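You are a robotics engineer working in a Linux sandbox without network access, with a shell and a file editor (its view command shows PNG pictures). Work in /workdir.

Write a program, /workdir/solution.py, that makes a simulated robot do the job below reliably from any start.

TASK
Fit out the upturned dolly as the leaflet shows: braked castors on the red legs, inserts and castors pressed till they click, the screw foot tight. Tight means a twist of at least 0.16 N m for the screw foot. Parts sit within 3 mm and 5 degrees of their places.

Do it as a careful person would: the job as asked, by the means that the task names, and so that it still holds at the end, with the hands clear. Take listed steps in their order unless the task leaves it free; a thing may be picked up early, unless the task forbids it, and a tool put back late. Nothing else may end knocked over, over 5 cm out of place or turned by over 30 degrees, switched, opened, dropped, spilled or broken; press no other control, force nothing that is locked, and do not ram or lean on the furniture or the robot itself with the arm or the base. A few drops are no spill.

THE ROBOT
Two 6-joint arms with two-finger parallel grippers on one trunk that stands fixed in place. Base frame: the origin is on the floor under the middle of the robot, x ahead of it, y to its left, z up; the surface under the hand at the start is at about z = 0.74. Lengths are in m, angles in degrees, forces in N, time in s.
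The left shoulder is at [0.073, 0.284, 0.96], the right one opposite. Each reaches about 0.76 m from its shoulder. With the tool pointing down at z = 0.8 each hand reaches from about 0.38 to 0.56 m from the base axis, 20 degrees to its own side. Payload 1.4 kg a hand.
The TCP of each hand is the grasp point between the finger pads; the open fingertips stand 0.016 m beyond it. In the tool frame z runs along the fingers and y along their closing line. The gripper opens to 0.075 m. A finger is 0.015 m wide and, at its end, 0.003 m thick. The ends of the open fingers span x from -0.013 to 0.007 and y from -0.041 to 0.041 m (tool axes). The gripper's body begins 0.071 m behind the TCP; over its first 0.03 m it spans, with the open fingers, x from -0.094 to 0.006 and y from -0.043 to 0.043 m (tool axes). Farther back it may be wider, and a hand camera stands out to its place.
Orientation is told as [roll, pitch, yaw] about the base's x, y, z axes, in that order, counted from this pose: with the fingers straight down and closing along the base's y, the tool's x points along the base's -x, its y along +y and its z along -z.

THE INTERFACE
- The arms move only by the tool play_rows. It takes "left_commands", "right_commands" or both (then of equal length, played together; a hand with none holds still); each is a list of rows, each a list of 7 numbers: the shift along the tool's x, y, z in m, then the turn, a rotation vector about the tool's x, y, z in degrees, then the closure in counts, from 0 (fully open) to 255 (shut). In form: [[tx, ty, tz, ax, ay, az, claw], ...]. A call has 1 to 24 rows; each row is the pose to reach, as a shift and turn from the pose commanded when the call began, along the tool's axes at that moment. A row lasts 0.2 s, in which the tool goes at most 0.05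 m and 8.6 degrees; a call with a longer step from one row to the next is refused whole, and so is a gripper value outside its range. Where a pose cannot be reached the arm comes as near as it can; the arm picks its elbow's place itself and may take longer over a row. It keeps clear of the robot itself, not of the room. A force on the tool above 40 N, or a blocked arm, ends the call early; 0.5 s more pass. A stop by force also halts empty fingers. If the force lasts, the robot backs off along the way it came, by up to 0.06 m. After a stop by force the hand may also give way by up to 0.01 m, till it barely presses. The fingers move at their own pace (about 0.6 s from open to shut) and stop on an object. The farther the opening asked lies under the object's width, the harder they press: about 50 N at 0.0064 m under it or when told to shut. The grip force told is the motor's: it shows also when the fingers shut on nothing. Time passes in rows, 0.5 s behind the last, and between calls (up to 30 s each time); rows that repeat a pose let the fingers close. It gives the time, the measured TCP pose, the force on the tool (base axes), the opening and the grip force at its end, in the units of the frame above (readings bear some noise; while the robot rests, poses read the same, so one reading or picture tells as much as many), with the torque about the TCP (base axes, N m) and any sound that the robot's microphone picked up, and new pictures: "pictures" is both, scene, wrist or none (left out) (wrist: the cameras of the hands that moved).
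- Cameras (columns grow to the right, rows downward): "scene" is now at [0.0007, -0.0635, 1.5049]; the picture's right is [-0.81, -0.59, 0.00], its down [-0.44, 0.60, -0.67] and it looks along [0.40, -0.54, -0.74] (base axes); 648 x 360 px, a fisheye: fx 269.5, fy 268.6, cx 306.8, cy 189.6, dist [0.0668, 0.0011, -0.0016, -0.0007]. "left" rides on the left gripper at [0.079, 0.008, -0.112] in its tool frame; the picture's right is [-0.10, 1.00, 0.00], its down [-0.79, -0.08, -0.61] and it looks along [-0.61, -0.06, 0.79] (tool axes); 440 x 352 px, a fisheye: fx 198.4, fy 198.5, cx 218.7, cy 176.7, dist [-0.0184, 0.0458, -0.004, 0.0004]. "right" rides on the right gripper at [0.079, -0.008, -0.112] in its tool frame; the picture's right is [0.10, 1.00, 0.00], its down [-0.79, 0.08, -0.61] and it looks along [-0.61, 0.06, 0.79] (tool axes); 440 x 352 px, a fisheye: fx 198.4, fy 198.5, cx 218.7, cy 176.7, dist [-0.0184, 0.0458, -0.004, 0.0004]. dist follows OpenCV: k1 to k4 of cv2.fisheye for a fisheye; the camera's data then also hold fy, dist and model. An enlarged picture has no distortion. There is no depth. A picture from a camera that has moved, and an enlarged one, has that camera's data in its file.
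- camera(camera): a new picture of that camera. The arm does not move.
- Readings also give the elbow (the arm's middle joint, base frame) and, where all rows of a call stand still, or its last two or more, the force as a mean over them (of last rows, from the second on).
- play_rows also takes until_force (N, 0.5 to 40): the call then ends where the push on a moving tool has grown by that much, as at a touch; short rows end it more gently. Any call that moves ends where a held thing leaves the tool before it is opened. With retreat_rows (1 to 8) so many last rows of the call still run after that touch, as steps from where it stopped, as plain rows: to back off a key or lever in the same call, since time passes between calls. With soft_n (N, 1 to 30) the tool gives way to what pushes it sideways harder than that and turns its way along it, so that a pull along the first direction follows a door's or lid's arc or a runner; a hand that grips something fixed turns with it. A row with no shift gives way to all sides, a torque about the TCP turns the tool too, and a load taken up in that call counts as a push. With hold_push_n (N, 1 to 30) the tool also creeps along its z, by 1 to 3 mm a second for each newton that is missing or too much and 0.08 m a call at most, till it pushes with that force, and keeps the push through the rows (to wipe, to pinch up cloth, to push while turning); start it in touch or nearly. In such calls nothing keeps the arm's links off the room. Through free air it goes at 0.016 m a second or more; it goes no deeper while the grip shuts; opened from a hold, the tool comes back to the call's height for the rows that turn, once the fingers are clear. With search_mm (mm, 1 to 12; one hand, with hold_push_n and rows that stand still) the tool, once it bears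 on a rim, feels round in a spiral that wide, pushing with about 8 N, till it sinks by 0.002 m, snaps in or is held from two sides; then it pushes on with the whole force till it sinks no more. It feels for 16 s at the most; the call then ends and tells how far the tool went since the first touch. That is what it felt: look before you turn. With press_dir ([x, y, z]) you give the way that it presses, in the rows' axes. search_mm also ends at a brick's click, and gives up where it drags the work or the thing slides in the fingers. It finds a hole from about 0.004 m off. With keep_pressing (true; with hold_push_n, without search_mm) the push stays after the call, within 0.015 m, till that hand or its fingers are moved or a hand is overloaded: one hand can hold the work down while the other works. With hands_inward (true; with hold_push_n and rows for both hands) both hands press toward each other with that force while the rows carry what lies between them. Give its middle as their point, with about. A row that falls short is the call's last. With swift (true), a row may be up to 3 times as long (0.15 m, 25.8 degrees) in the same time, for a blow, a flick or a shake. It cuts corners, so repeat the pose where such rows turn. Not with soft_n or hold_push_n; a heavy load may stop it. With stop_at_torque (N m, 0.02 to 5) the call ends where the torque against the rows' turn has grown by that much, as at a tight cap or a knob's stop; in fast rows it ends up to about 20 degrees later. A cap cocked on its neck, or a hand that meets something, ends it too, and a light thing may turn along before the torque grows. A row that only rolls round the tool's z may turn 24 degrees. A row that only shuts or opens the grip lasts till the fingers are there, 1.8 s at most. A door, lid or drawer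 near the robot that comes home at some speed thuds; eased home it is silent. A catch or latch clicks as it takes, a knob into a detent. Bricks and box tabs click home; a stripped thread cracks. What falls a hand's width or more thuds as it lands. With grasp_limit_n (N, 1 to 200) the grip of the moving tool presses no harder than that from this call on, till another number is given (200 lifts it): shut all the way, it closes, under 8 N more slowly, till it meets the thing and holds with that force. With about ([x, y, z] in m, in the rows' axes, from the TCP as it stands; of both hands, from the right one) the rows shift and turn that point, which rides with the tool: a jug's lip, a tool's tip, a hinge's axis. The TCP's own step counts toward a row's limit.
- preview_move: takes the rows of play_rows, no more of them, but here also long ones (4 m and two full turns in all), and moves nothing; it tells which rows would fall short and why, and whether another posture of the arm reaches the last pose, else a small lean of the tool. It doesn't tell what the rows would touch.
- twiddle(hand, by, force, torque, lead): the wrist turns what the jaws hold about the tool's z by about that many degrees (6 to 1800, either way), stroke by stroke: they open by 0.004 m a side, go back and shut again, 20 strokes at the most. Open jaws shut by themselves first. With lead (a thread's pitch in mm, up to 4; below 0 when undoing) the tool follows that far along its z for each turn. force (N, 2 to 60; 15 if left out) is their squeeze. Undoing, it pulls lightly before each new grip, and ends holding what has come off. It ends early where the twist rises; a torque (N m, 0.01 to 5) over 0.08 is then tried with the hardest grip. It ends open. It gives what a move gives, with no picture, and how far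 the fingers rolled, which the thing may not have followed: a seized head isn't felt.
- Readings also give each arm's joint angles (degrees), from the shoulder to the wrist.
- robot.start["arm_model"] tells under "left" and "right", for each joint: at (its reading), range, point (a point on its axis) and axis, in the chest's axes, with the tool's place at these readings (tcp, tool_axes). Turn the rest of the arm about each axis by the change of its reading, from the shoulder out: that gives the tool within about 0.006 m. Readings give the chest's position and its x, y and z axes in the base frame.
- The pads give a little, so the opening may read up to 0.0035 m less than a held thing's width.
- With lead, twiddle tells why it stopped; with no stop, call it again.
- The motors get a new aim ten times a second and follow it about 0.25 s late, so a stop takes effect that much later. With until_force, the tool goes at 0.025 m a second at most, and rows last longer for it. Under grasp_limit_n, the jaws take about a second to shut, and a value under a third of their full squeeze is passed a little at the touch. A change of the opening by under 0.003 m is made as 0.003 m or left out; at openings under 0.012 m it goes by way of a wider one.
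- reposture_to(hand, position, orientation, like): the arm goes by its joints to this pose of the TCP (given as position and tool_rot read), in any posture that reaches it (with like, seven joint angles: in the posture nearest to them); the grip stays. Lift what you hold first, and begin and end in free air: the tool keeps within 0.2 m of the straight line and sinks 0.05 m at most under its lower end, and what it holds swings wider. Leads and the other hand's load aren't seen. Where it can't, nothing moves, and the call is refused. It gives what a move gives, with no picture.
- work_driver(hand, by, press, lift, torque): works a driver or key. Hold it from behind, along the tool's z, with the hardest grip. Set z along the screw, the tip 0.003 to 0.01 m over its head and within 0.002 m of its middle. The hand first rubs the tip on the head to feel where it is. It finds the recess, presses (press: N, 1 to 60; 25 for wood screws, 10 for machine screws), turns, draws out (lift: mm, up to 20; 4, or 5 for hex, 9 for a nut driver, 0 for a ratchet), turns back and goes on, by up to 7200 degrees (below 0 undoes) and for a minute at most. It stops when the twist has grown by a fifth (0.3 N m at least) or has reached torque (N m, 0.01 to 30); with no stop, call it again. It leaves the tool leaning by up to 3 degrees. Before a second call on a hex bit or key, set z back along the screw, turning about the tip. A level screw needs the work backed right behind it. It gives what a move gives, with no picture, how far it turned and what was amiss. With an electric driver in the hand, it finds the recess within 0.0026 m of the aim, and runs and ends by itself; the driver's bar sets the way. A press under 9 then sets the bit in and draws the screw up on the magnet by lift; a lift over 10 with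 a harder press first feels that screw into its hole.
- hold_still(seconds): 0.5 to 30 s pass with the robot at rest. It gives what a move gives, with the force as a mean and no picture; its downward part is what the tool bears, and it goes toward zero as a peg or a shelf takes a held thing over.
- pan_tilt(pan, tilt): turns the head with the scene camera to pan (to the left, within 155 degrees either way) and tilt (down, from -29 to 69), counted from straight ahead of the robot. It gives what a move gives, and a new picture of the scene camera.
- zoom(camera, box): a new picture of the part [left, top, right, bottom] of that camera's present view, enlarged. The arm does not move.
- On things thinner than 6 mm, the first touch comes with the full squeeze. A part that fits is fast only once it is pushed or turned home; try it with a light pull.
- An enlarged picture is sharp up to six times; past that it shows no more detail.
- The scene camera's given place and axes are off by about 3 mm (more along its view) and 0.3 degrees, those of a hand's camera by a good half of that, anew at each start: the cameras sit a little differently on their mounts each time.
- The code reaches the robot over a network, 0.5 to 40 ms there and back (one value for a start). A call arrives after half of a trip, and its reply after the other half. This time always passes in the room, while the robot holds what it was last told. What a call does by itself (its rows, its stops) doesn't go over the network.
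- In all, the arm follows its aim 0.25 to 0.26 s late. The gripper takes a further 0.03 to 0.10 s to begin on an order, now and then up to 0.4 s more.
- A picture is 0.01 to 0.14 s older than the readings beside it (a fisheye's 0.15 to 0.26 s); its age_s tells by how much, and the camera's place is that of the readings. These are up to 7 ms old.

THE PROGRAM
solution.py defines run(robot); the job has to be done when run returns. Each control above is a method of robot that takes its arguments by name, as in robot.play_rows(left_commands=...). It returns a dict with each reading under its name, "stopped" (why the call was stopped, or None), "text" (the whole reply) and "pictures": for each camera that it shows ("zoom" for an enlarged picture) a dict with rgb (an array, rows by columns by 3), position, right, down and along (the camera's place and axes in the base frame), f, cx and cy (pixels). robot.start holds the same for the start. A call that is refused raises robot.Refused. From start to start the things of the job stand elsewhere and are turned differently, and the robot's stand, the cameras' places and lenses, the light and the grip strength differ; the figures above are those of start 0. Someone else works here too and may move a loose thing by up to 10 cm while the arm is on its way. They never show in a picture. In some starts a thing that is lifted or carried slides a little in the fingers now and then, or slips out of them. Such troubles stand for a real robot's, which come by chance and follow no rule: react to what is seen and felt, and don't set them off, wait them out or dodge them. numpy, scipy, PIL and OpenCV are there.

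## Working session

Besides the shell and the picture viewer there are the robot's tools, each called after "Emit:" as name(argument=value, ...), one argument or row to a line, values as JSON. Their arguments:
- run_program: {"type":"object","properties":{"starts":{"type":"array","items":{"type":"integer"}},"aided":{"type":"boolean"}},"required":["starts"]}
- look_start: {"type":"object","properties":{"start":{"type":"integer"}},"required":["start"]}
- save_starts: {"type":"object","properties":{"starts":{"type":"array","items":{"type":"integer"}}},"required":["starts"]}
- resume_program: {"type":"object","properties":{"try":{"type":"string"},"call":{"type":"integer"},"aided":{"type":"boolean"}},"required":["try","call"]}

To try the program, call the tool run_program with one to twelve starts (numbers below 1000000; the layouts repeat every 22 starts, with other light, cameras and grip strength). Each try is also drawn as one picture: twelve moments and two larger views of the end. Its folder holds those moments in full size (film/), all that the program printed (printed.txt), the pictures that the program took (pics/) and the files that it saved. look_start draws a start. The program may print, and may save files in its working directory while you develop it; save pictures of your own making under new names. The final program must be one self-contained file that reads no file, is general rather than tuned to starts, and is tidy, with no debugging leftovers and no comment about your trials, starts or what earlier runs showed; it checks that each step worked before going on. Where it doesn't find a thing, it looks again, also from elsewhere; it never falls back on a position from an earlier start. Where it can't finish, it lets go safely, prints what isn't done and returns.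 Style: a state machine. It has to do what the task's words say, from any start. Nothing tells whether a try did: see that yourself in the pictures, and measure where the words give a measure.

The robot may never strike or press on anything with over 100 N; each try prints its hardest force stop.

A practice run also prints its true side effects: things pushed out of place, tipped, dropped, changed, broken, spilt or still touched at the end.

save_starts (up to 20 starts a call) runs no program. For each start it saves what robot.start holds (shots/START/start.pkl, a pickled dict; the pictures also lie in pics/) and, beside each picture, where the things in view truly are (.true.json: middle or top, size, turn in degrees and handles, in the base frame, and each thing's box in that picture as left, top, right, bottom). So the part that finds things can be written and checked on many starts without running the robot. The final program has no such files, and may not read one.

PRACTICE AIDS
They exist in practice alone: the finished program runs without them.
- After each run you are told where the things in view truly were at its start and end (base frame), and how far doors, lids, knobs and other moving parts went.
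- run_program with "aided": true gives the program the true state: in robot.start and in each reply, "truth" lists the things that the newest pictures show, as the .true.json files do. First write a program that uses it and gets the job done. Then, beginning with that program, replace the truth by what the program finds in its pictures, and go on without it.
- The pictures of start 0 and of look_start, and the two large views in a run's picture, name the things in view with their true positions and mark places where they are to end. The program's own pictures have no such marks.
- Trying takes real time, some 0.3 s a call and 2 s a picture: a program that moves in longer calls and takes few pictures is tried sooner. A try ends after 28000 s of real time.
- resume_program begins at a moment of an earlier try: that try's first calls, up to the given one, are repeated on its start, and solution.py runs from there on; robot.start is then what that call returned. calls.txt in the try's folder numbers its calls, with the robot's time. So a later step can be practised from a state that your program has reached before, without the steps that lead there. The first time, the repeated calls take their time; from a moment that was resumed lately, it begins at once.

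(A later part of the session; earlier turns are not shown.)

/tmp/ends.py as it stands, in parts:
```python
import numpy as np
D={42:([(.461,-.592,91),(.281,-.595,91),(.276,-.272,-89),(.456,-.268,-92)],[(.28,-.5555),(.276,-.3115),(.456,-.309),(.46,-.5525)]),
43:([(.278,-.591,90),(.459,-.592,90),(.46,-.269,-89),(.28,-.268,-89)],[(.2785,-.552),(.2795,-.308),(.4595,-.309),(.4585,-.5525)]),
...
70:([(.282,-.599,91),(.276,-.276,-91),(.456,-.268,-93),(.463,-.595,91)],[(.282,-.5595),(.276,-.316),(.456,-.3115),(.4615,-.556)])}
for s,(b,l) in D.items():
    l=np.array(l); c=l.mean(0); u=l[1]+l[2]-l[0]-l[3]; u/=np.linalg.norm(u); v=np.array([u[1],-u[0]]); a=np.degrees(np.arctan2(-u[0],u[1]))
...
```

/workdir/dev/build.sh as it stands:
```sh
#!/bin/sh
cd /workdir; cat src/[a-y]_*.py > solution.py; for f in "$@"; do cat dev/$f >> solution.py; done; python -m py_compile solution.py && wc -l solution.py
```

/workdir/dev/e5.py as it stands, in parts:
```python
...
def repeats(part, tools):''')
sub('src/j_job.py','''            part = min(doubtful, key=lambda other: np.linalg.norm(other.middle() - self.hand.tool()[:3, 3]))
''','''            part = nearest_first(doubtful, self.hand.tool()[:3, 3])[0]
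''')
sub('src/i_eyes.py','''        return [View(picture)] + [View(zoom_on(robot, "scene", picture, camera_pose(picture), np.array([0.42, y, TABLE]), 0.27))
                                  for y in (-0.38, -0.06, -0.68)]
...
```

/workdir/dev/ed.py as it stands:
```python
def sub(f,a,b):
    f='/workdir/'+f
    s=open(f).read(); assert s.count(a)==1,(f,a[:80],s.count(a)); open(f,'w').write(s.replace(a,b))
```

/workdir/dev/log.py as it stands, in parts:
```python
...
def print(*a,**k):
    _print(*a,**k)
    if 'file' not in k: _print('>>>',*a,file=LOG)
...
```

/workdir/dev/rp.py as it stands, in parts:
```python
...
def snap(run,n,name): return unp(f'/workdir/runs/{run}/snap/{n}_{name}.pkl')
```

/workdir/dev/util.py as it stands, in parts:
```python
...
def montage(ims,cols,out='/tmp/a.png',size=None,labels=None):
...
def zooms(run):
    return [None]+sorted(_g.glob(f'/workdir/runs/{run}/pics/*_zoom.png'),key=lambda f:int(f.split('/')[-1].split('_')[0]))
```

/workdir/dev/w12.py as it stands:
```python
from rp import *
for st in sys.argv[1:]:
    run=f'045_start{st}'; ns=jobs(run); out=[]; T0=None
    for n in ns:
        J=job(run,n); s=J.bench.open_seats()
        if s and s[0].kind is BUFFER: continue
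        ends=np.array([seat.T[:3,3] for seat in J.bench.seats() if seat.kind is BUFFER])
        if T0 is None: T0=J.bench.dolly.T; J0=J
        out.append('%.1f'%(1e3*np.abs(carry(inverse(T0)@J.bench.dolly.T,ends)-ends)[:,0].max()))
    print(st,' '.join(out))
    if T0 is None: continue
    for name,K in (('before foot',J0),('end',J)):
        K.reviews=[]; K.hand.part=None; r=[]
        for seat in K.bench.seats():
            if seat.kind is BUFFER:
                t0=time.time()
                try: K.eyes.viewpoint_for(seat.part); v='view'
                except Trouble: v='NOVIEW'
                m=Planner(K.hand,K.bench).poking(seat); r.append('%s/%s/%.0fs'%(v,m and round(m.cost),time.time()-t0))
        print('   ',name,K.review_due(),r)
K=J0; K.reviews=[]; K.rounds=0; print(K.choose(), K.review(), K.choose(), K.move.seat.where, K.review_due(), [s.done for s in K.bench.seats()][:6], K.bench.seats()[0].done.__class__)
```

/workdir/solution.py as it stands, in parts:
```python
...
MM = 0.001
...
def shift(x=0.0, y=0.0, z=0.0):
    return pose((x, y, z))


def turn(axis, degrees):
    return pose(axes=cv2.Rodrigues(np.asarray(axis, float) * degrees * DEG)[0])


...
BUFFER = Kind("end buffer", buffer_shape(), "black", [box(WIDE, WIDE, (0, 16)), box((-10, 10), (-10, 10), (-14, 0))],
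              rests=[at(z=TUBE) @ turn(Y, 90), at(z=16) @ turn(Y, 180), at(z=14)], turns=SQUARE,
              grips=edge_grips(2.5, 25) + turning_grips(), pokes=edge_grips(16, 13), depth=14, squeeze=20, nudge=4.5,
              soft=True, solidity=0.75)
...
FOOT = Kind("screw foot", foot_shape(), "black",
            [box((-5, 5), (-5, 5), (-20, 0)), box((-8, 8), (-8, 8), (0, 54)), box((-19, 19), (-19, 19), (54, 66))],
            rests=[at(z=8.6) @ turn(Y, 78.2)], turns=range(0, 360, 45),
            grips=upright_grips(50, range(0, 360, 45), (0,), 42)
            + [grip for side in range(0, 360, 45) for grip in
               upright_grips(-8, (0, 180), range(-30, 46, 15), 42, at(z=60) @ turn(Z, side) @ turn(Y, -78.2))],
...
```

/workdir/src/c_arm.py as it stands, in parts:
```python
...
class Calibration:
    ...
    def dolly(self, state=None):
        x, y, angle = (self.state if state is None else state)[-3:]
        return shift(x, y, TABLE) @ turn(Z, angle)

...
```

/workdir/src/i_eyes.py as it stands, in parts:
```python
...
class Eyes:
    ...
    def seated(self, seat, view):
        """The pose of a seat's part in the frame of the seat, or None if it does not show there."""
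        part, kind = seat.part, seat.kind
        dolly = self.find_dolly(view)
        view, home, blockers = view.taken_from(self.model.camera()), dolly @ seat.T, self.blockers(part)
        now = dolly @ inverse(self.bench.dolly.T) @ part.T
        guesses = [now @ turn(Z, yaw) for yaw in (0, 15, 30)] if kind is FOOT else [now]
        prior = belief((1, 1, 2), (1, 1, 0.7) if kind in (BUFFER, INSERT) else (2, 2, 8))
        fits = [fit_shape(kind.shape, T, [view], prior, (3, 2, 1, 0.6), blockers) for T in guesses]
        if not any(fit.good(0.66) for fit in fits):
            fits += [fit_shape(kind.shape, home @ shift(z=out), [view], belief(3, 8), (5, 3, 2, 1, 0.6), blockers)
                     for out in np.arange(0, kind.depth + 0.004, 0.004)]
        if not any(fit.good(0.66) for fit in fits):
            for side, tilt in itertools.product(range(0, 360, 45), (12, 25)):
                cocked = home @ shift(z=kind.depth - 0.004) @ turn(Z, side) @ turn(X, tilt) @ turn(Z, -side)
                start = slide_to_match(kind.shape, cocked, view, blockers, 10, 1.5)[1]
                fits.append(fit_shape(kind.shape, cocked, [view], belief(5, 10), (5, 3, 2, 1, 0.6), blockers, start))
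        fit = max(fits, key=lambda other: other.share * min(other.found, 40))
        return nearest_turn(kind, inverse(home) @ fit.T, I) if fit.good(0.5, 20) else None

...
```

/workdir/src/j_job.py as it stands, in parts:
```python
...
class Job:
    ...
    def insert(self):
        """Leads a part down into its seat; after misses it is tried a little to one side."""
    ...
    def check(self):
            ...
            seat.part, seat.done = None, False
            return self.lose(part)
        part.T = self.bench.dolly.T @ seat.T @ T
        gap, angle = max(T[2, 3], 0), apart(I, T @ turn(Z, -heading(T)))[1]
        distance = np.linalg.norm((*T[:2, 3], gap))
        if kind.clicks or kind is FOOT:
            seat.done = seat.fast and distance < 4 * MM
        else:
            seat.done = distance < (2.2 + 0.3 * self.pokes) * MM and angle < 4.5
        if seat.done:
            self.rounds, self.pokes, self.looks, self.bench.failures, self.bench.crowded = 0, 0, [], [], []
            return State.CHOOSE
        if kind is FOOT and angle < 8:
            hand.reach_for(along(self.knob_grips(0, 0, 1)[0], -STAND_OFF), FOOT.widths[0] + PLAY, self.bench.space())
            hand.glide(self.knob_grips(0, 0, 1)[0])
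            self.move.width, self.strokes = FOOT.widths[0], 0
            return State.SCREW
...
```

```bash
cd /workdir; python - <<'E'
import sys; sys.path.insert(0,'dev')
from ed import sub
sub('src/j_job.py','distance < (2.2 + 0.3 * self.pokes) * MM and','distance < ((1.7 if kind is BUFFER else 2.2) + 0.3 * self.pokes) * MM and')
sub('src/i_eyes.py','''        guesses = [now @ turn(Z, yaw) for yaw in (0, 15, 30)] if kind is FOOT else [now]
''','''        changes = {FOOT: [turn(Z, 15), turn(Z, 30)], BUFFER: [shift(z=0.004), shift(z=0.008)]}
        guesses = [now @ change for change in (I, *changes.get(kind, ()))]
''')
E
dev/build.sh; python dev/lint.py; awk 'length>120' solution.py; grep -n "def snap\|snap(" dev/log.py | head; ls runs/045_start20/snap | head -20;  grep -H "seated" runs/04[0-6]_start*/log.txt | grep buffer | awk '{gsub(/[\[\]]/," "); if ($10>2) print}' | cut -c1-140 | head -20
```

```text
2509 solution.py
once: ['check', 'choose', 'grasp', 'plug', 'poke', 'press', 'recover', 'release', 'survey', 'tighten']
undefined: ['trouble']
attr never read set()
24:        if cls is Eyes and (name!='find_parts' or s.upset): _snap(s,name,a)
45:def _snap(s,name,a):
100_trim.pkl
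101_find_dolly.pkl
101_find_load.pkl
102_find_dolly.pkl
102_seated.pkl
103_relocate.pkl
104_trim.pkl
105_find_dolly.pkl
105_find_load.pkl
106_find_dolly.pkl
106_seated.pkl
107_relocate.pkl
108_trim.pkl
109_find_dolly.pkl
109_find_load.pkl
10_relocate.pkl
110_find_dolly.pkl
110_seated.pkl
111_relocate.pkl
112_trim.pkl
runs/040_start23/log.txt:   seated #42 end buffer 75/1.00 x1  -0.67  0.37  3.06 -0.05 -0.2  -0.52  
runs/040_start25/log.txt:   seated #47 end buffer 85/0.97 x1  -1.04 -0.13  4.4   0.36 -0.19 -0.64  
runs/044_start29/log.txt:   seated #20 end buffer 95/0.99 x1   0.81 -0.56 11.28  1.02 -0.12  0.48  
runs/044_start29/log.txt:   seated #49 end buffer 84/0.98 x1  -0.86 -0.15  4.66  0.25 -0.28 -0.67  
runs/045_start52/log.txt:   seated #68 end buffer 69/1.00 x1  -0.65  0.47  2.19 -0.41 -0.2  -0.52  
runs/045_start53/log.txt:   seated #40 end buffer 93/0.95 x1  -1.24 -0.25  9.    0.74 -0.02 -0.67  
```

```bash
cd /workdir/dev; sed -n 45,56p log.py; cat > w13.py <<'E'
from rp import *
for run,n in (('040_start23',42),('040_start25',47),('044_start29',49),('044_start29',20),('045_start52',68),('045_start53',40),('045_start20',16),('045_start20',24),('045_start20',31),('045_start20',56),('045_start53',41),('045_start53',49)):
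    try: d=snap(run,n,'seated')
    except Exception as e: print(run,n,'no snap',repr(e)[:60]); continue
    E,a=d[0],d[1]; seat,view=a
    seat.part.T=E.bench.dolly.T@seat.T
    t0=time.time(); T=E.seated(seat,view); print(run,n,None if T is None else (T[:3,3]*1e3).round(2),'%.1fs'%(time.time()-t0))
E
timeout 100 python w13.py
```

```text
def _snap(s,name,a):
    if any(isinstance(x,View) and not hasattr(x,'n') for x in a): return
    _module(); j=s.hand.job; j.arm.reply={k:v for k,v in j.arm.reply.items() if k!='pictures'}
    try:
        with open('snap/%d_%s.pkl'%(s.hand.robot.p,name),'wb') as f: _P(f).dump((j,a))
    except Exception as e: log('snap failed',repr(e))
_fs=fit_shape
def fit_shape(*a,**k):
    f=_fs(*a,**k); _fits.append(f); return f
def _best():
    f=max(_fits,key=lambda f:f.share*min(f.found,60),default=None); n=len(_fits); _fits.clear(); return 'none' if f is None else '%d/%.2f x%d'%(f.found,f.share,n)
def _pic(s): return '#%d'%s.hand.robot.p
Traceback (most recent call last):
  File "/workdir/dev/w13.py", line 7, in <module>
    t0=time.time(); T=E.seated(seat,view); print(run,n,None if T is None else (T[:3,3]*1e3).round(2),'%.1fs'%(time.time()-t0))
                      ^^^^^^^^
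AttributeError: 'Job' object has no attribute 'seated'
```

```bash
cd /workdir/dev; sed -i 's/E,a=d\[0\],d\[1\]/E,a=d[0].eyes,d[1]/' w13.py; timeout 100 python w13.py
```

```text
040_start23 42 [-0.67  0.37  3.06] 0.4s
040_start25 47 [-1.04 -0.13  4.4 ] 0.4s
044_start29 49 [-0.86 -0.15  4.66] 0.3s
044_start29 20 [ 0.75 -0.57 11.71] 0.2s
045_start52 68 [-0.65  0.47  2.19] 0.4s
045_start53 40 [-1.07 -0.31  9.15] 0.4s
045_start20 16 [0.73 0.41 0.5 ] 0.2s
045_start20 24 [ 0.66 -0.09  0.77] 0.2s
045_start20 31 [-0.74  0.33  0.22] 0.2s
045_start20 56 [-0.66  0.31  0.24] 0.2s
045_start53 41 [-0.77  0.41 -0.32] 0.2s
045_start53 49 [-0.74  0.5   0.17] 0.2s
```

```bash
cd /workdir; dev/build.sh; diff runs/047_start70/solution.py solution.py; cp -r src dev/old/src_048; cd dev; timeout 60 python w12.py 20 | tail -1
```

```text
2509 solution.py
1966c1966,1967
<         guesses = [now @ turn(Z, yaw) for yaw in (0, 15, 30)] if kind is FOOT else [now]
---
>         changes = {FOOT: [turn(Z, 15), turn(Z, 30)], BUFFER: [shift(z=0.004), shift(z=0.008)]}
>         guesses = [now @ change for change in (I, *changes.get(kind, ()))]
1995c1996
<                            "SCREW TIGHTEN RELEASE CHECK POKE RECOVER FINISH END")
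---
>                            "SCREW TIGHTEN RELEASE CHECK REVIEW POKE RECOVER FINISH END")
2008a2010
> REVIEWS = 3                        # most times that the fitted buffers are looked over again
2025a2028
>         self.reviews = []    # where the dolly stood at each review
2131a2135,2136
>         if seats[0].kind is FOOT and seats[0].part is None and self.review_due():
>             return State.REVIEW
2413c2418
<             seat.done = distance < (2.2 + 0.3 * self.pokes) * MM and angle < 4.5
---
>             seat.done = distance < ((1.7 if kind is BUFFER else 2.2) + 0.3 * self.pokes) * MM and angle < 4.5
2415c2420
<             self.rounds, self.looks, self.bench.failures, self.bench.crowded = 0, [], [], []
---
>             self.rounds, self.pokes, self.looks, self.bench.failures, self.bench.crowded = 0, 0, [], [], []
2425a2431,2443
>         return State.CHOOSE
> 
>     def review_due(self):
>         """Whether the buffers have not been looked over yet, or the dolly has shifted since."""
>         ends = np.array([seat.T[:3, 3] for seat in self.bench.seats() if seat.kind is BUFFER])
>         shifts = [np.abs(carry(inverse(T) @ self.bench.dolly.T, ends) - ends)[:, 0].max() for T in self.reviews]
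>         return not shifts or (shifts[-1] > 2.5 * MM and len(shifts) < REVIEWS)
> 
>     def review(self):
>         """Has the buffers checked anew: they sit loosely, and stay behind on the table when the dolly shifts."""
>         self.reviews.append(self.bench.dolly.T)
>         for seat in self.bench.seats():
>             seat.done &= seat.kind is not BUFFER
State.REVIEW State.CHOOSE State.CHECK red corner 1 False [np.False_, np.False_, np.False_, np.False_, False, False] <class 'numpy.bool'>
```

Emit:
run_program(
  starts=[81,92,71,72],
)

```text
start 81: the program ran to its end; ended at 1457 s after 740 calls; force stops 0; side effects: none; picture: runs/048_start81/film.png
truly, at the start (base frame, m): end buffer middle [0.238, -0.719, 0.752], turned -120.0 degrees; bumper ring middle [0.248, -0.009, 0.748], turned -83.0 degrees; end buffer middle [0.299, -0.737, 0.752], turned 127.0 degrees; bumper ring middle [0.34, 0.026, 0.748], turned -84.0 degrees; end buffer middle [0.488, -0.681, 0.752], turned -90.0 degrees; bumper ring middle [0.42, 0.031, 0.748], turned -89.0 degrees; end buffer middle [0.412, -0.776, 0.752], turned 55.0 degrees; bumper ring middle [0.58, -0.024, 0.748], turned -58.0 degrees; leg insert middle [0.236, -0.671, 0.756], turned -94.0 degrees; plain castor middle [0.232, -0.17, 0.792], turned -77.0 degrees; leg insert middle [0.296, -0.635, 0.756], turned -97.0 degrees; plain castor middle [0.413, -0.13, 0.792], turned -77.0 degrees; leg insert middle [0.433, -0.602, 0.756], turned -81.0 degrees; braked castor middle [0.293, -0.16, 0.792], turned -77.0 degrees; leg insert middle [0.442, -0.669, 0.756], turned -121.0 degrees; braked castor middle [0.474, -0.119, 0.792], turned -77.0 degrees
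truly, at the end (base frame, m): end buffer middle [0.459, -0.582, 0.752], turned 90.0 degrees; bumper ring middle [0.279, -0.543, 0.773], turned -179.0 degrees; end buffer middle [0.279, -0.581, 0.752], turned 90.0 degrees; bumper ring middle [0.46, -0.299, 0.773], turned 180.0 degrees; end buffer middle [0.28, -0.259, 0.752], turned -89.0 degrees; bumper ring middle [0.28, -0.299, 0.773], turned -180.0 degrees; end buffer middle [0.46, -0.259, 0.752], turned -89.0 degrees; bumper ring middle [0.459, -0.542, 0.773], turned -90.0 degrees; leg insert middle [0.28, -0.298, 0.799], turned 180.0 degrees; plain castor middle [0.46, -0.309, 0.838], turned -90.0 degrees; leg insert middle [0.46, -0.299, 0.799], turned 180.0 degrees; plain castor middle [0.28, -0.309, 0.838], turned -90.0 degrees; leg insert middle [0.459, -0.543, 0.799], turned 180.0 degrees; braked castor middle [0.28, -0.556, 0.838], turned -89.0 degrees; leg insert middle [0.279, -0.542, 0.799], turned 180.0 degrees; braked castor middle [0.459, -0.557, 0.838], turned -90.0 degrees
The dolly is fitted out.

start 92: the program ran to its end; ended at 1491 s after 772 calls; force stops 0; side effects: none; picture: runs/048_start92/film.png
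truly, at the start (base frame, m): end buffer middle [0.251, -0.715, 0.752], turned -95.0 degrees; bumper ring middle [0.229, 0.023, 0.748], turned -85.0 degrees; end buffer middle [0.408, -0.788, 0.752], turned 74.0 degrees; bumper ring middle [0.32, 0.013, 0.748], turned -113.0 degrees; end buffer middle [0.346, -0.767, 0.752], turned -113.0 degrees; bumper ring middle [0.411, -0.032, 0.748], turned -95.0 degrees; end buffer middle [0.476, -0.659, 0.752], turned 88.0 degrees; bumper ring middle [0.552, -0.055, 0.748], turned -118.0 degrees; leg insert middle [0.223, -0.653, 0.756], turned -119.0 degrees; plain castor middle [0.229, -0.182, 0.792], turned -87.0 degrees; leg insert middle [0.233, -0.534, 0.756], turned -117.0 degrees; plain castor middle [0.415, -0.172, 0.792], turned -87.0 degrees; leg insert middle [0.334, -0.59, 0.756], turned -76.0 degrees; braked castor middle [0.292, -0.182, 0.792], turned -87.0 degrees; leg insert middle [0.5, -0.589, 0.756], turned -116.0 degrees; braked castor middle [0.477, -0.172, 0.792], turned -87.0 degrees
truly, at the end (base frame, m): end buffer middle [0.279, -0.587, 0.752], turned 90.0 degrees; bumper ring middle [0.279, -0.547, 0.773], turned 180.0 degrees; end buffer middle [0.281, -0.265, 0.752], turned -89.0 degrees; bumper ring middle [0.46, -0.305, 0.773], turned 89.0 degrees; end buffer middle [0.459, -0.588, 0.752], turned 89.0 degrees; bumper ring middle [0.28, -0.305, 0.773], turned 90.0 degrees; end buffer middle [0.461, -0.266, 0.752], turned -90.0 degrees; bumper ring middle [0.46, -0.549, 0.773], turned 90.0 degrees; leg insert middle [0.28, -0.304, 0.799], turned 90.0 degrees; plain castor middle [0.28, -0.315, 0.838], turned -90.0 degrees; leg insert middle [0.279, -0.548, 0.799], turned 180.0 degrees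; plain castor middle [0.46, -0.315, 0.838], turned -90.0 degrees; leg insert middle [0.46, -0.305, 0.799], turned 180.0 degrees; braked castor middle [0.279, -0.562, 0.838], turned -89.0 degrees; leg insert middle [0.459, -0.549, 0.799], turned 180.0 degrees; braked castor middle [0.459, -0.563, 0.838], turned -90.0 degrees
poke: no room to push the leg insert home
poke: no room to push the leg insert home
poke: no room to push the leg insert home
The dolly is fitted out.

start 71: the program ran to its end; ended at 1372 s after 693 calls; force stops 0; side effects: none; picture: runs/048_start71/film.png
truly, at the start (base frame, m): end buffer middle [0.256, -0.72, 0.752], turned -103.0 degrees; bumper ring middle [0.24, -0.007, 0.748], turned -119.0 degrees; end buffer middle [0.314, -0.75, 0.752], turned 94.0 degrees; bumper ring middle [0.343, -0.022, 0.748], turned -95.0 degrees; end buffer middle [0.361, -0.702, 0.752], turned -104.0 degrees; bumper ring middle [0.428, -0.052, 0.748], turned -88.0 degrees; end buffer middle [0.423, -0.715, 0.752], turned 70.0 degrees; bumper ring middle [0.581, -0.067, 0.748], turned -73.0 degrees; leg insert middle [0.246, -0.63, 0.756], turned -71.0 degrees; plain castor middle [0.241, -0.152, 0.792], turned -93.0 degrees; leg insert middle [0.334, -0.608, 0.756], turned -79.0 degrees; plain castor middle [0.427, -0.161, 0.792], turned -93.0 degrees; leg insert middle [0.436, -0.604, 0.756], turned -107.0 degrees; braked castor middle [0.303, -0.158, 0.792], turned -93.0 degrees; leg insert middle [0.54, -0.569, 0.756], turned -54.0 degrees; braked castor middle [0.488, -0.167, 0.792], turned -93.0 degrees
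truly, at the end (base frame, m): end buffer middle [0.459, -0.581, 0.752], turned 90.0 degrees; bumper ring middle [0.279, -0.54, 0.773], turned 90.0 degrees; end buffer middle [0.279, -0.58, 0.752], turned 90.0 degrees; bumper ring middle [0.28, -0.297, 0.773], turned 89.0 degrees; end buffer middle [0.28, -0.257, 0.752], turned -89.0 degrees; bumper ring middle [0.46, -0.298, 0.773], turned 179.0 degrees; end buffer middle [0.461, -0.258, 0.752], turned -90.0 degrees; bumper ring middle [0.459, -0.541, 0.773], turned -90.0 degrees; leg insert middle [0.279, -0.54, 0.799], turned 180.0 degrees; plain castor middle [0.28, -0.307, 0.838], turned -90.0 degrees; leg insert middle [0.46, -0.297, 0.799], turned 180.0 degrees; plain castor middle [0.46, -0.308, 0.838], turned -90.0 degrees; leg insert middle [0.28, -0.296, 0.799], turned 90.0 degrees; braked castor middle [0.279, -0.554, 0.838], turned -89.0 degrees; leg insert middle [0.459, -0.541, 0.799], turned -91.0 degrees; braked castor middle [0.459, -0.555, 0.838], turned -90.0 degrees
The dolly is fitted out.

start 72: the program ran to its end; ended at 1420 s after 711 calls; force stops 0; side effects: none; picture: runs/048_start72/film.png
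truly, at the start (base frame, m): end buffer middle [0.256, -0.77, 0.752], turned -109.0 degrees; bumper ring middle [0.226, 0.01, 0.748], turned -99.0 degrees; end buffer middle [0.308, -0.774, 0.752], turned 74.0 degrees; bumper ring middle [0.323, 0.032, 0.748], turned -65.0 degrees; end buffer middle [0.37, -0.721, 0.752], turned -105.0 degrees; bumper ring middle [0.418, 0.027, 0.748], turned -63.0 degrees; end buffer middle [0.423, -0.727, 0.752], turned 50.0 degrees; bumper ring middle [0.61, -0.057, 0.748], turned -107.0 degrees; leg insert middle [0.221, -0.522, 0.756], turned -125.0 degrees; plain castor middle [0.23, -0.167, 0.792], turned -80.0 degrees; leg insert middle [0.324, -0.583, 0.756], turned -99.0 degrees; plain castor middle [0.414, -0.136, 0.792], turned -80.0 degrees; leg insert middle [0.441, -0.606, 0.756], turned -115.0 degrees; braked castor middle [0.292, -0.16, 0.792], turned -80.0 degrees; leg insert middle [0.5, -0.616, 0.756], turned -81.0 degrees; braked castor middle [0.475, -0.129, 0.792], turned -80.0 degrees
truly, at the end (base frame, m): end buffer middle [0.458, -0.592, 0.752], turned 90.0 degrees; bumper ring middle [0.459, -0.309, 0.773], turned -180.0 degrees; end buffer middle [0.278, -0.591, 0.752], turned 90.0 degrees; bumper ring middle [0.278, -0.552, 0.773], turned -90.0 degrees; end buffer middle [0.459, -0.269, 0.752], turned -91.0 degrees; bumper ring middle [0.279, -0.308, 0.773], turned 179.0 degrees; end buffer middle [0.279, -0.269, 0.752], turned -90.0 degrees; bumper ring middle [0.458, -0.552, 0.773], turned -90.0 degrees; leg insert middle [0.278, -0.552, 0.799], turned 89.0 degrees; plain castor middle [0.279, -0.319, 0.838], turned -90.0 degrees; leg insert middle [0.459, -0.309, 0.799], turned 180.0 degrees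; plain castor middle [0.459, -0.319, 0.838], turned -91.0 degrees; leg insert middle [0.279, -0.308, 0.799], turned 90.0 degrees; braked castor middle [0.278, -0.566, 0.838], turned -89.0 degrees; leg insert middle [0.458, -0.553, 0.799], turned 90.0 degrees; braked castor middle [0.458, -0.567, 0.838], turned -90.0 degrees
The dolly is fitted out.
```

```bash
cd /workdir; cmp solution.py runs/048_start92/solution.py && echo same; python - <<'E'
s=open('/tmp/ends.py').read()
new='''D={81:([(.459,-.582,90),(.279,-.581,90),(.28,-.259,-89),(.46,-.259,-89)],[(.279,-.5425),(.28,-.2985),(.46,-.299),(.459,-.5425)]),
92:([(.279,-.587,90),(.281,-.265,-89),(.459,-.588,89),(.461,-.266,-90)],[(.279,-.5475),(.28,-.3045),(.46,-.305),(.4595,-.549)]),
71:([(.459,-.581,90),(.279,-.58,90),(.28,-.257,-89),(.461,-.258,-90)],[(.279,-.54),(.28,-.2965),(.46,-.2975),(.459,-.541)]),
72:([(.458,-.592,90),(.278,-.591,90),(.459,-.269,-91),(.279,-.269,-90)],[(.278,-.552),(.279,-.308),(.459,-.309),(.458,-.5525)])}
'''
exec('import numpy as np\n'+new+s[s.index('for s,(b,l)'):])
E
for r in 048_start81 048_start92 048_start71 048_start72; do ls runs/$r/film | tail -2 | tr '\n' ' '; echo; done; awk '$4=="hold_still"{print FILENAME,$0}' runs/048_start92/calls.txt runs/047_start6[1278]/calls.txt runs/047_start66/calls.txt runs/047_start70/calls.txt runs/047_start59/calls.txt
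cd dev; python - <<'E'
from util import *
ims=[np.array(Image.open(f'/workdir/runs/048_start{s}/film.png').convert('RGB'))[620:980,0:630][40:300,150:450] for s in (81,92,71,72)]
montage([(255*(i/255.)**.75).astype(np.uint8) for i in ims],2,size=640,labels=[81,92,71,72])
E
```

```text
same
81 dolly -0.2° proud/side/angle 0.0/0.2/0.2° -0.3/-0.2/0.2° 0.3/0.2/1.2° 1.0/-0.2/1.2°
92 dolly -0.2° proud/side/angle -0.2/0.1/0.2° 0.2/-0.9/1.2° 0.2/-0.1/-0.8° -0.2/0.9/0.2°
71 dolly -0.2° proud/side/angle 0.9/0.2/0.2° 0.6/-0.2/0.2° 0.4/0.2/1.2° 0.1/0.8/0.2°
72 dolly -0.2° proud/side/angle 0.3/0.2/0.2° -0.0/-0.2/0.2° 0.7/-0.2/-0.8° 0.0/0.2/0.2°
10_1254s.png 11_1457s.png 
10_1308s.png 11_1491s.png 
10_1217s.png 11_1372s.png 
10_1235s.png 11_1420s.png 
runs/048_start92/calls.txt 624 1248.5 s hold_still
runs/048_start92/calls.txt 628 1252.8 s hold_still
runs/048_start92/calls.txt 632 1257.2 s hold_still
runs/047_start67/calls.txt 556 1146.3 s hold_still
runs/047_start68/calls.txt 665 1316.0 s hold_still
```

View /tmp/a.png

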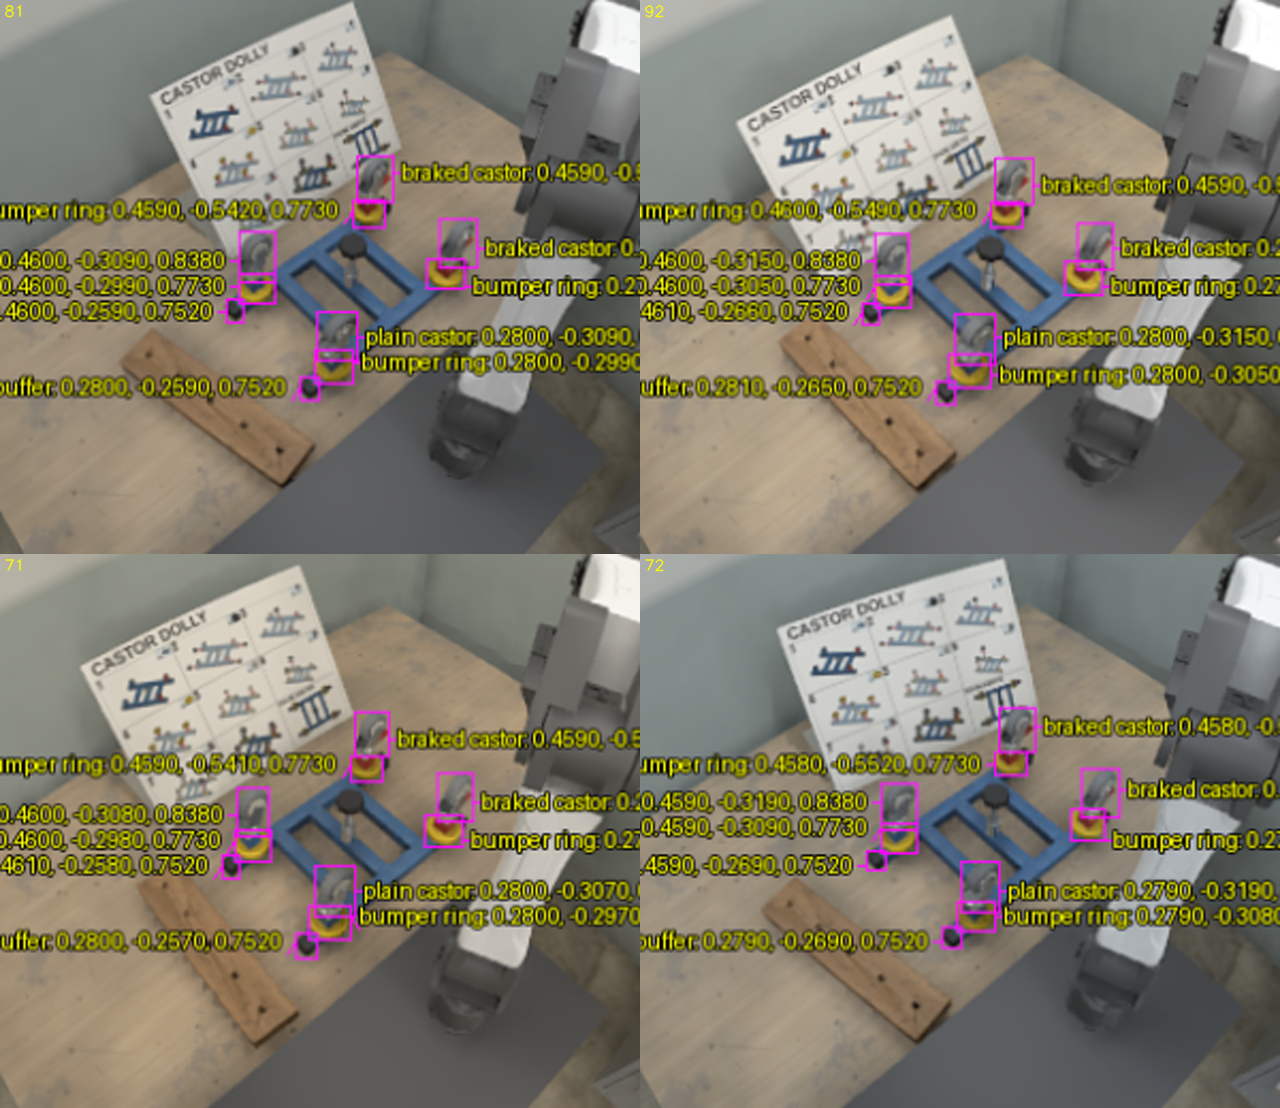

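```bash
cd /workdir/dev; python - <<'E'
from util import *
ims=[];labs=[]
for run,t0,n in (('048_start92',1225,8),('047_start68',1305,4),('047_start67',1135,4),('047_start59',405,4)):
    Z=zooms(run); zs=[l.split() for l in open(f'/workdir/runs/{run}/calls.txt') if l.split()[-1]=='zoom']
    assert len(zs)==len(Z)-1,(len(zs),len(Z))
    ks=[k for k,z in enumerate(zs) if float(z[1])>=t0][:n]
    for k in ks:
        ims.append((255*(np.array(Image.open(Z[k+1]).convert('RGB'))/255.)**.7).astype(np.uint8)); labs.append(f'{run[9:]} t={zs[k][1]}')
montage(ims,4,size=340,labels=labs)
E
```

```text
(no output)
```

View /tmp/a.png

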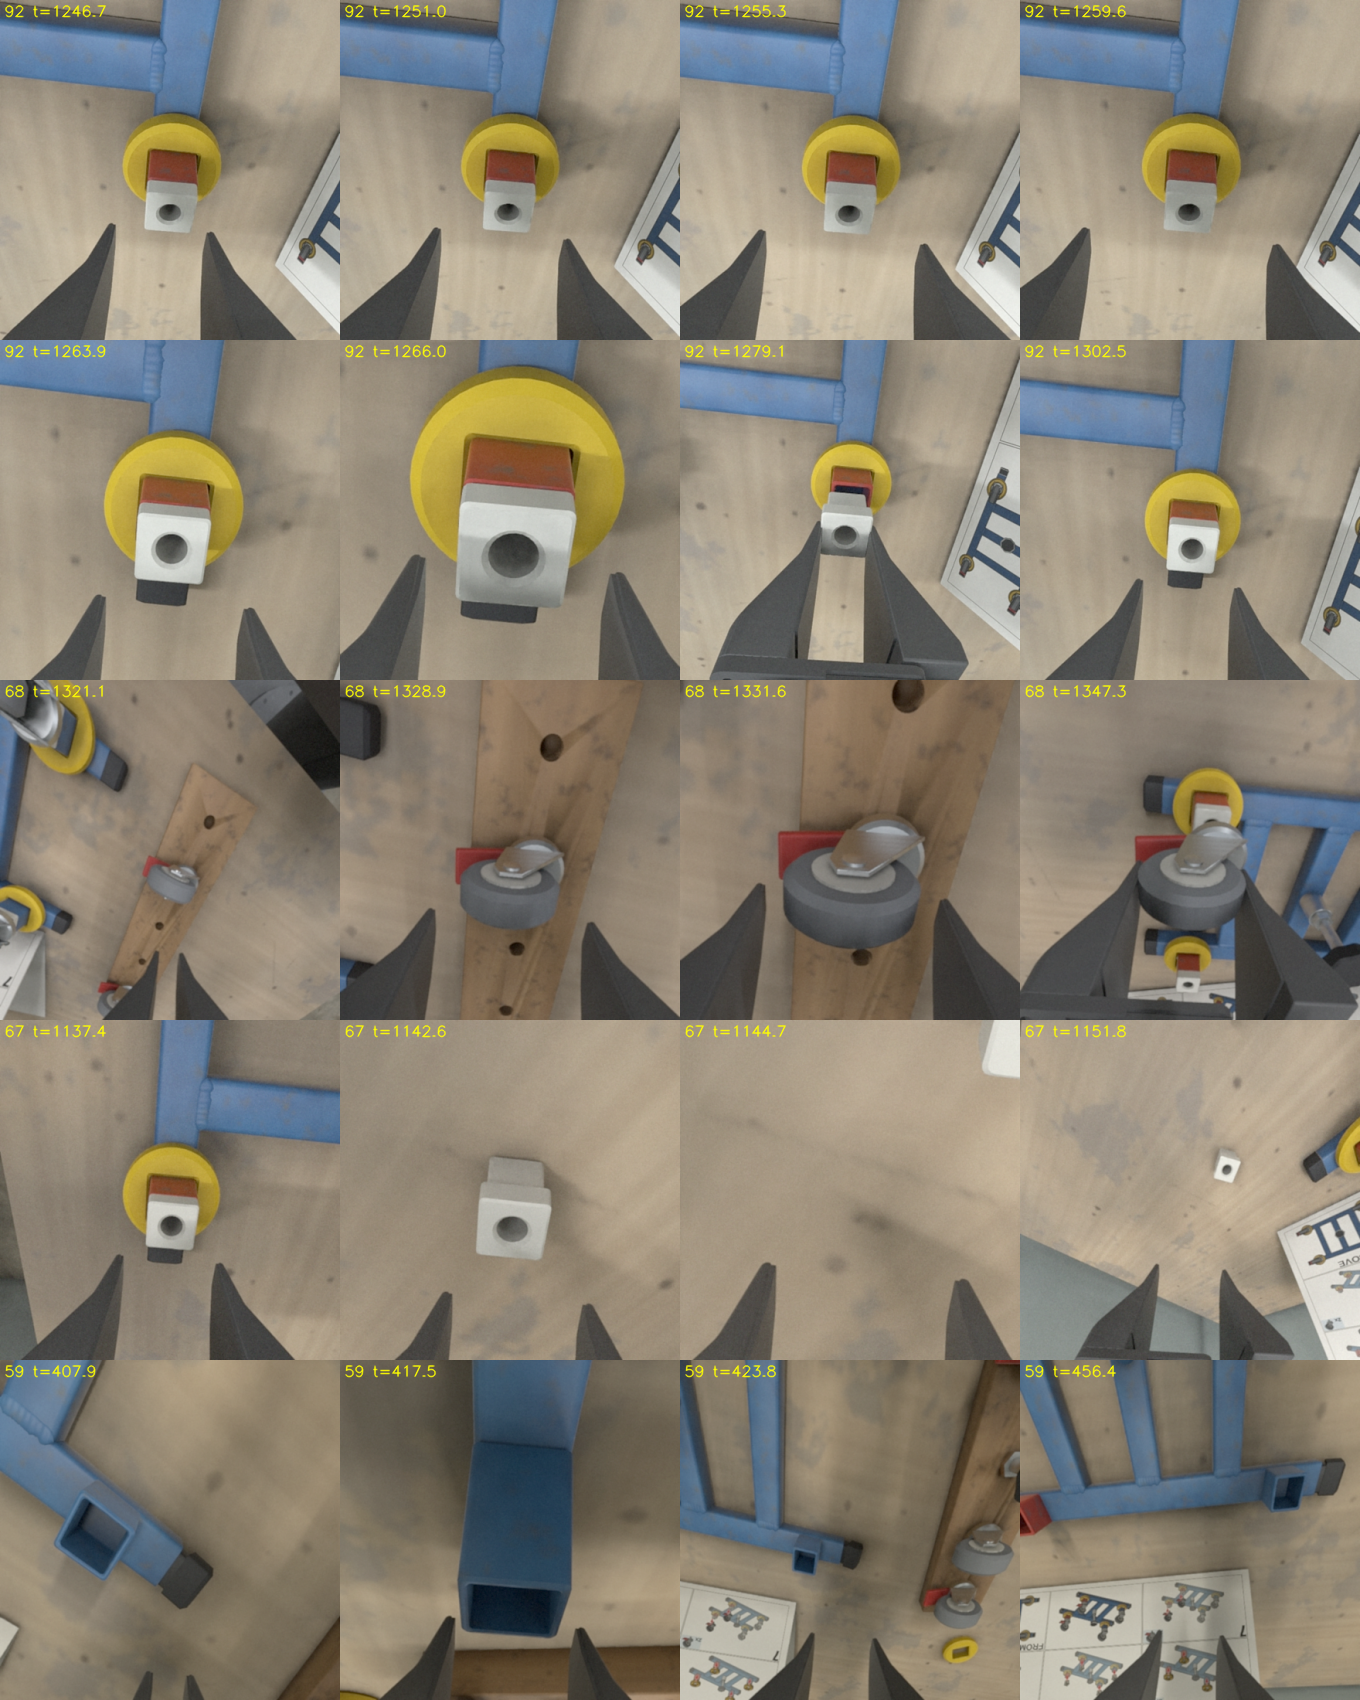

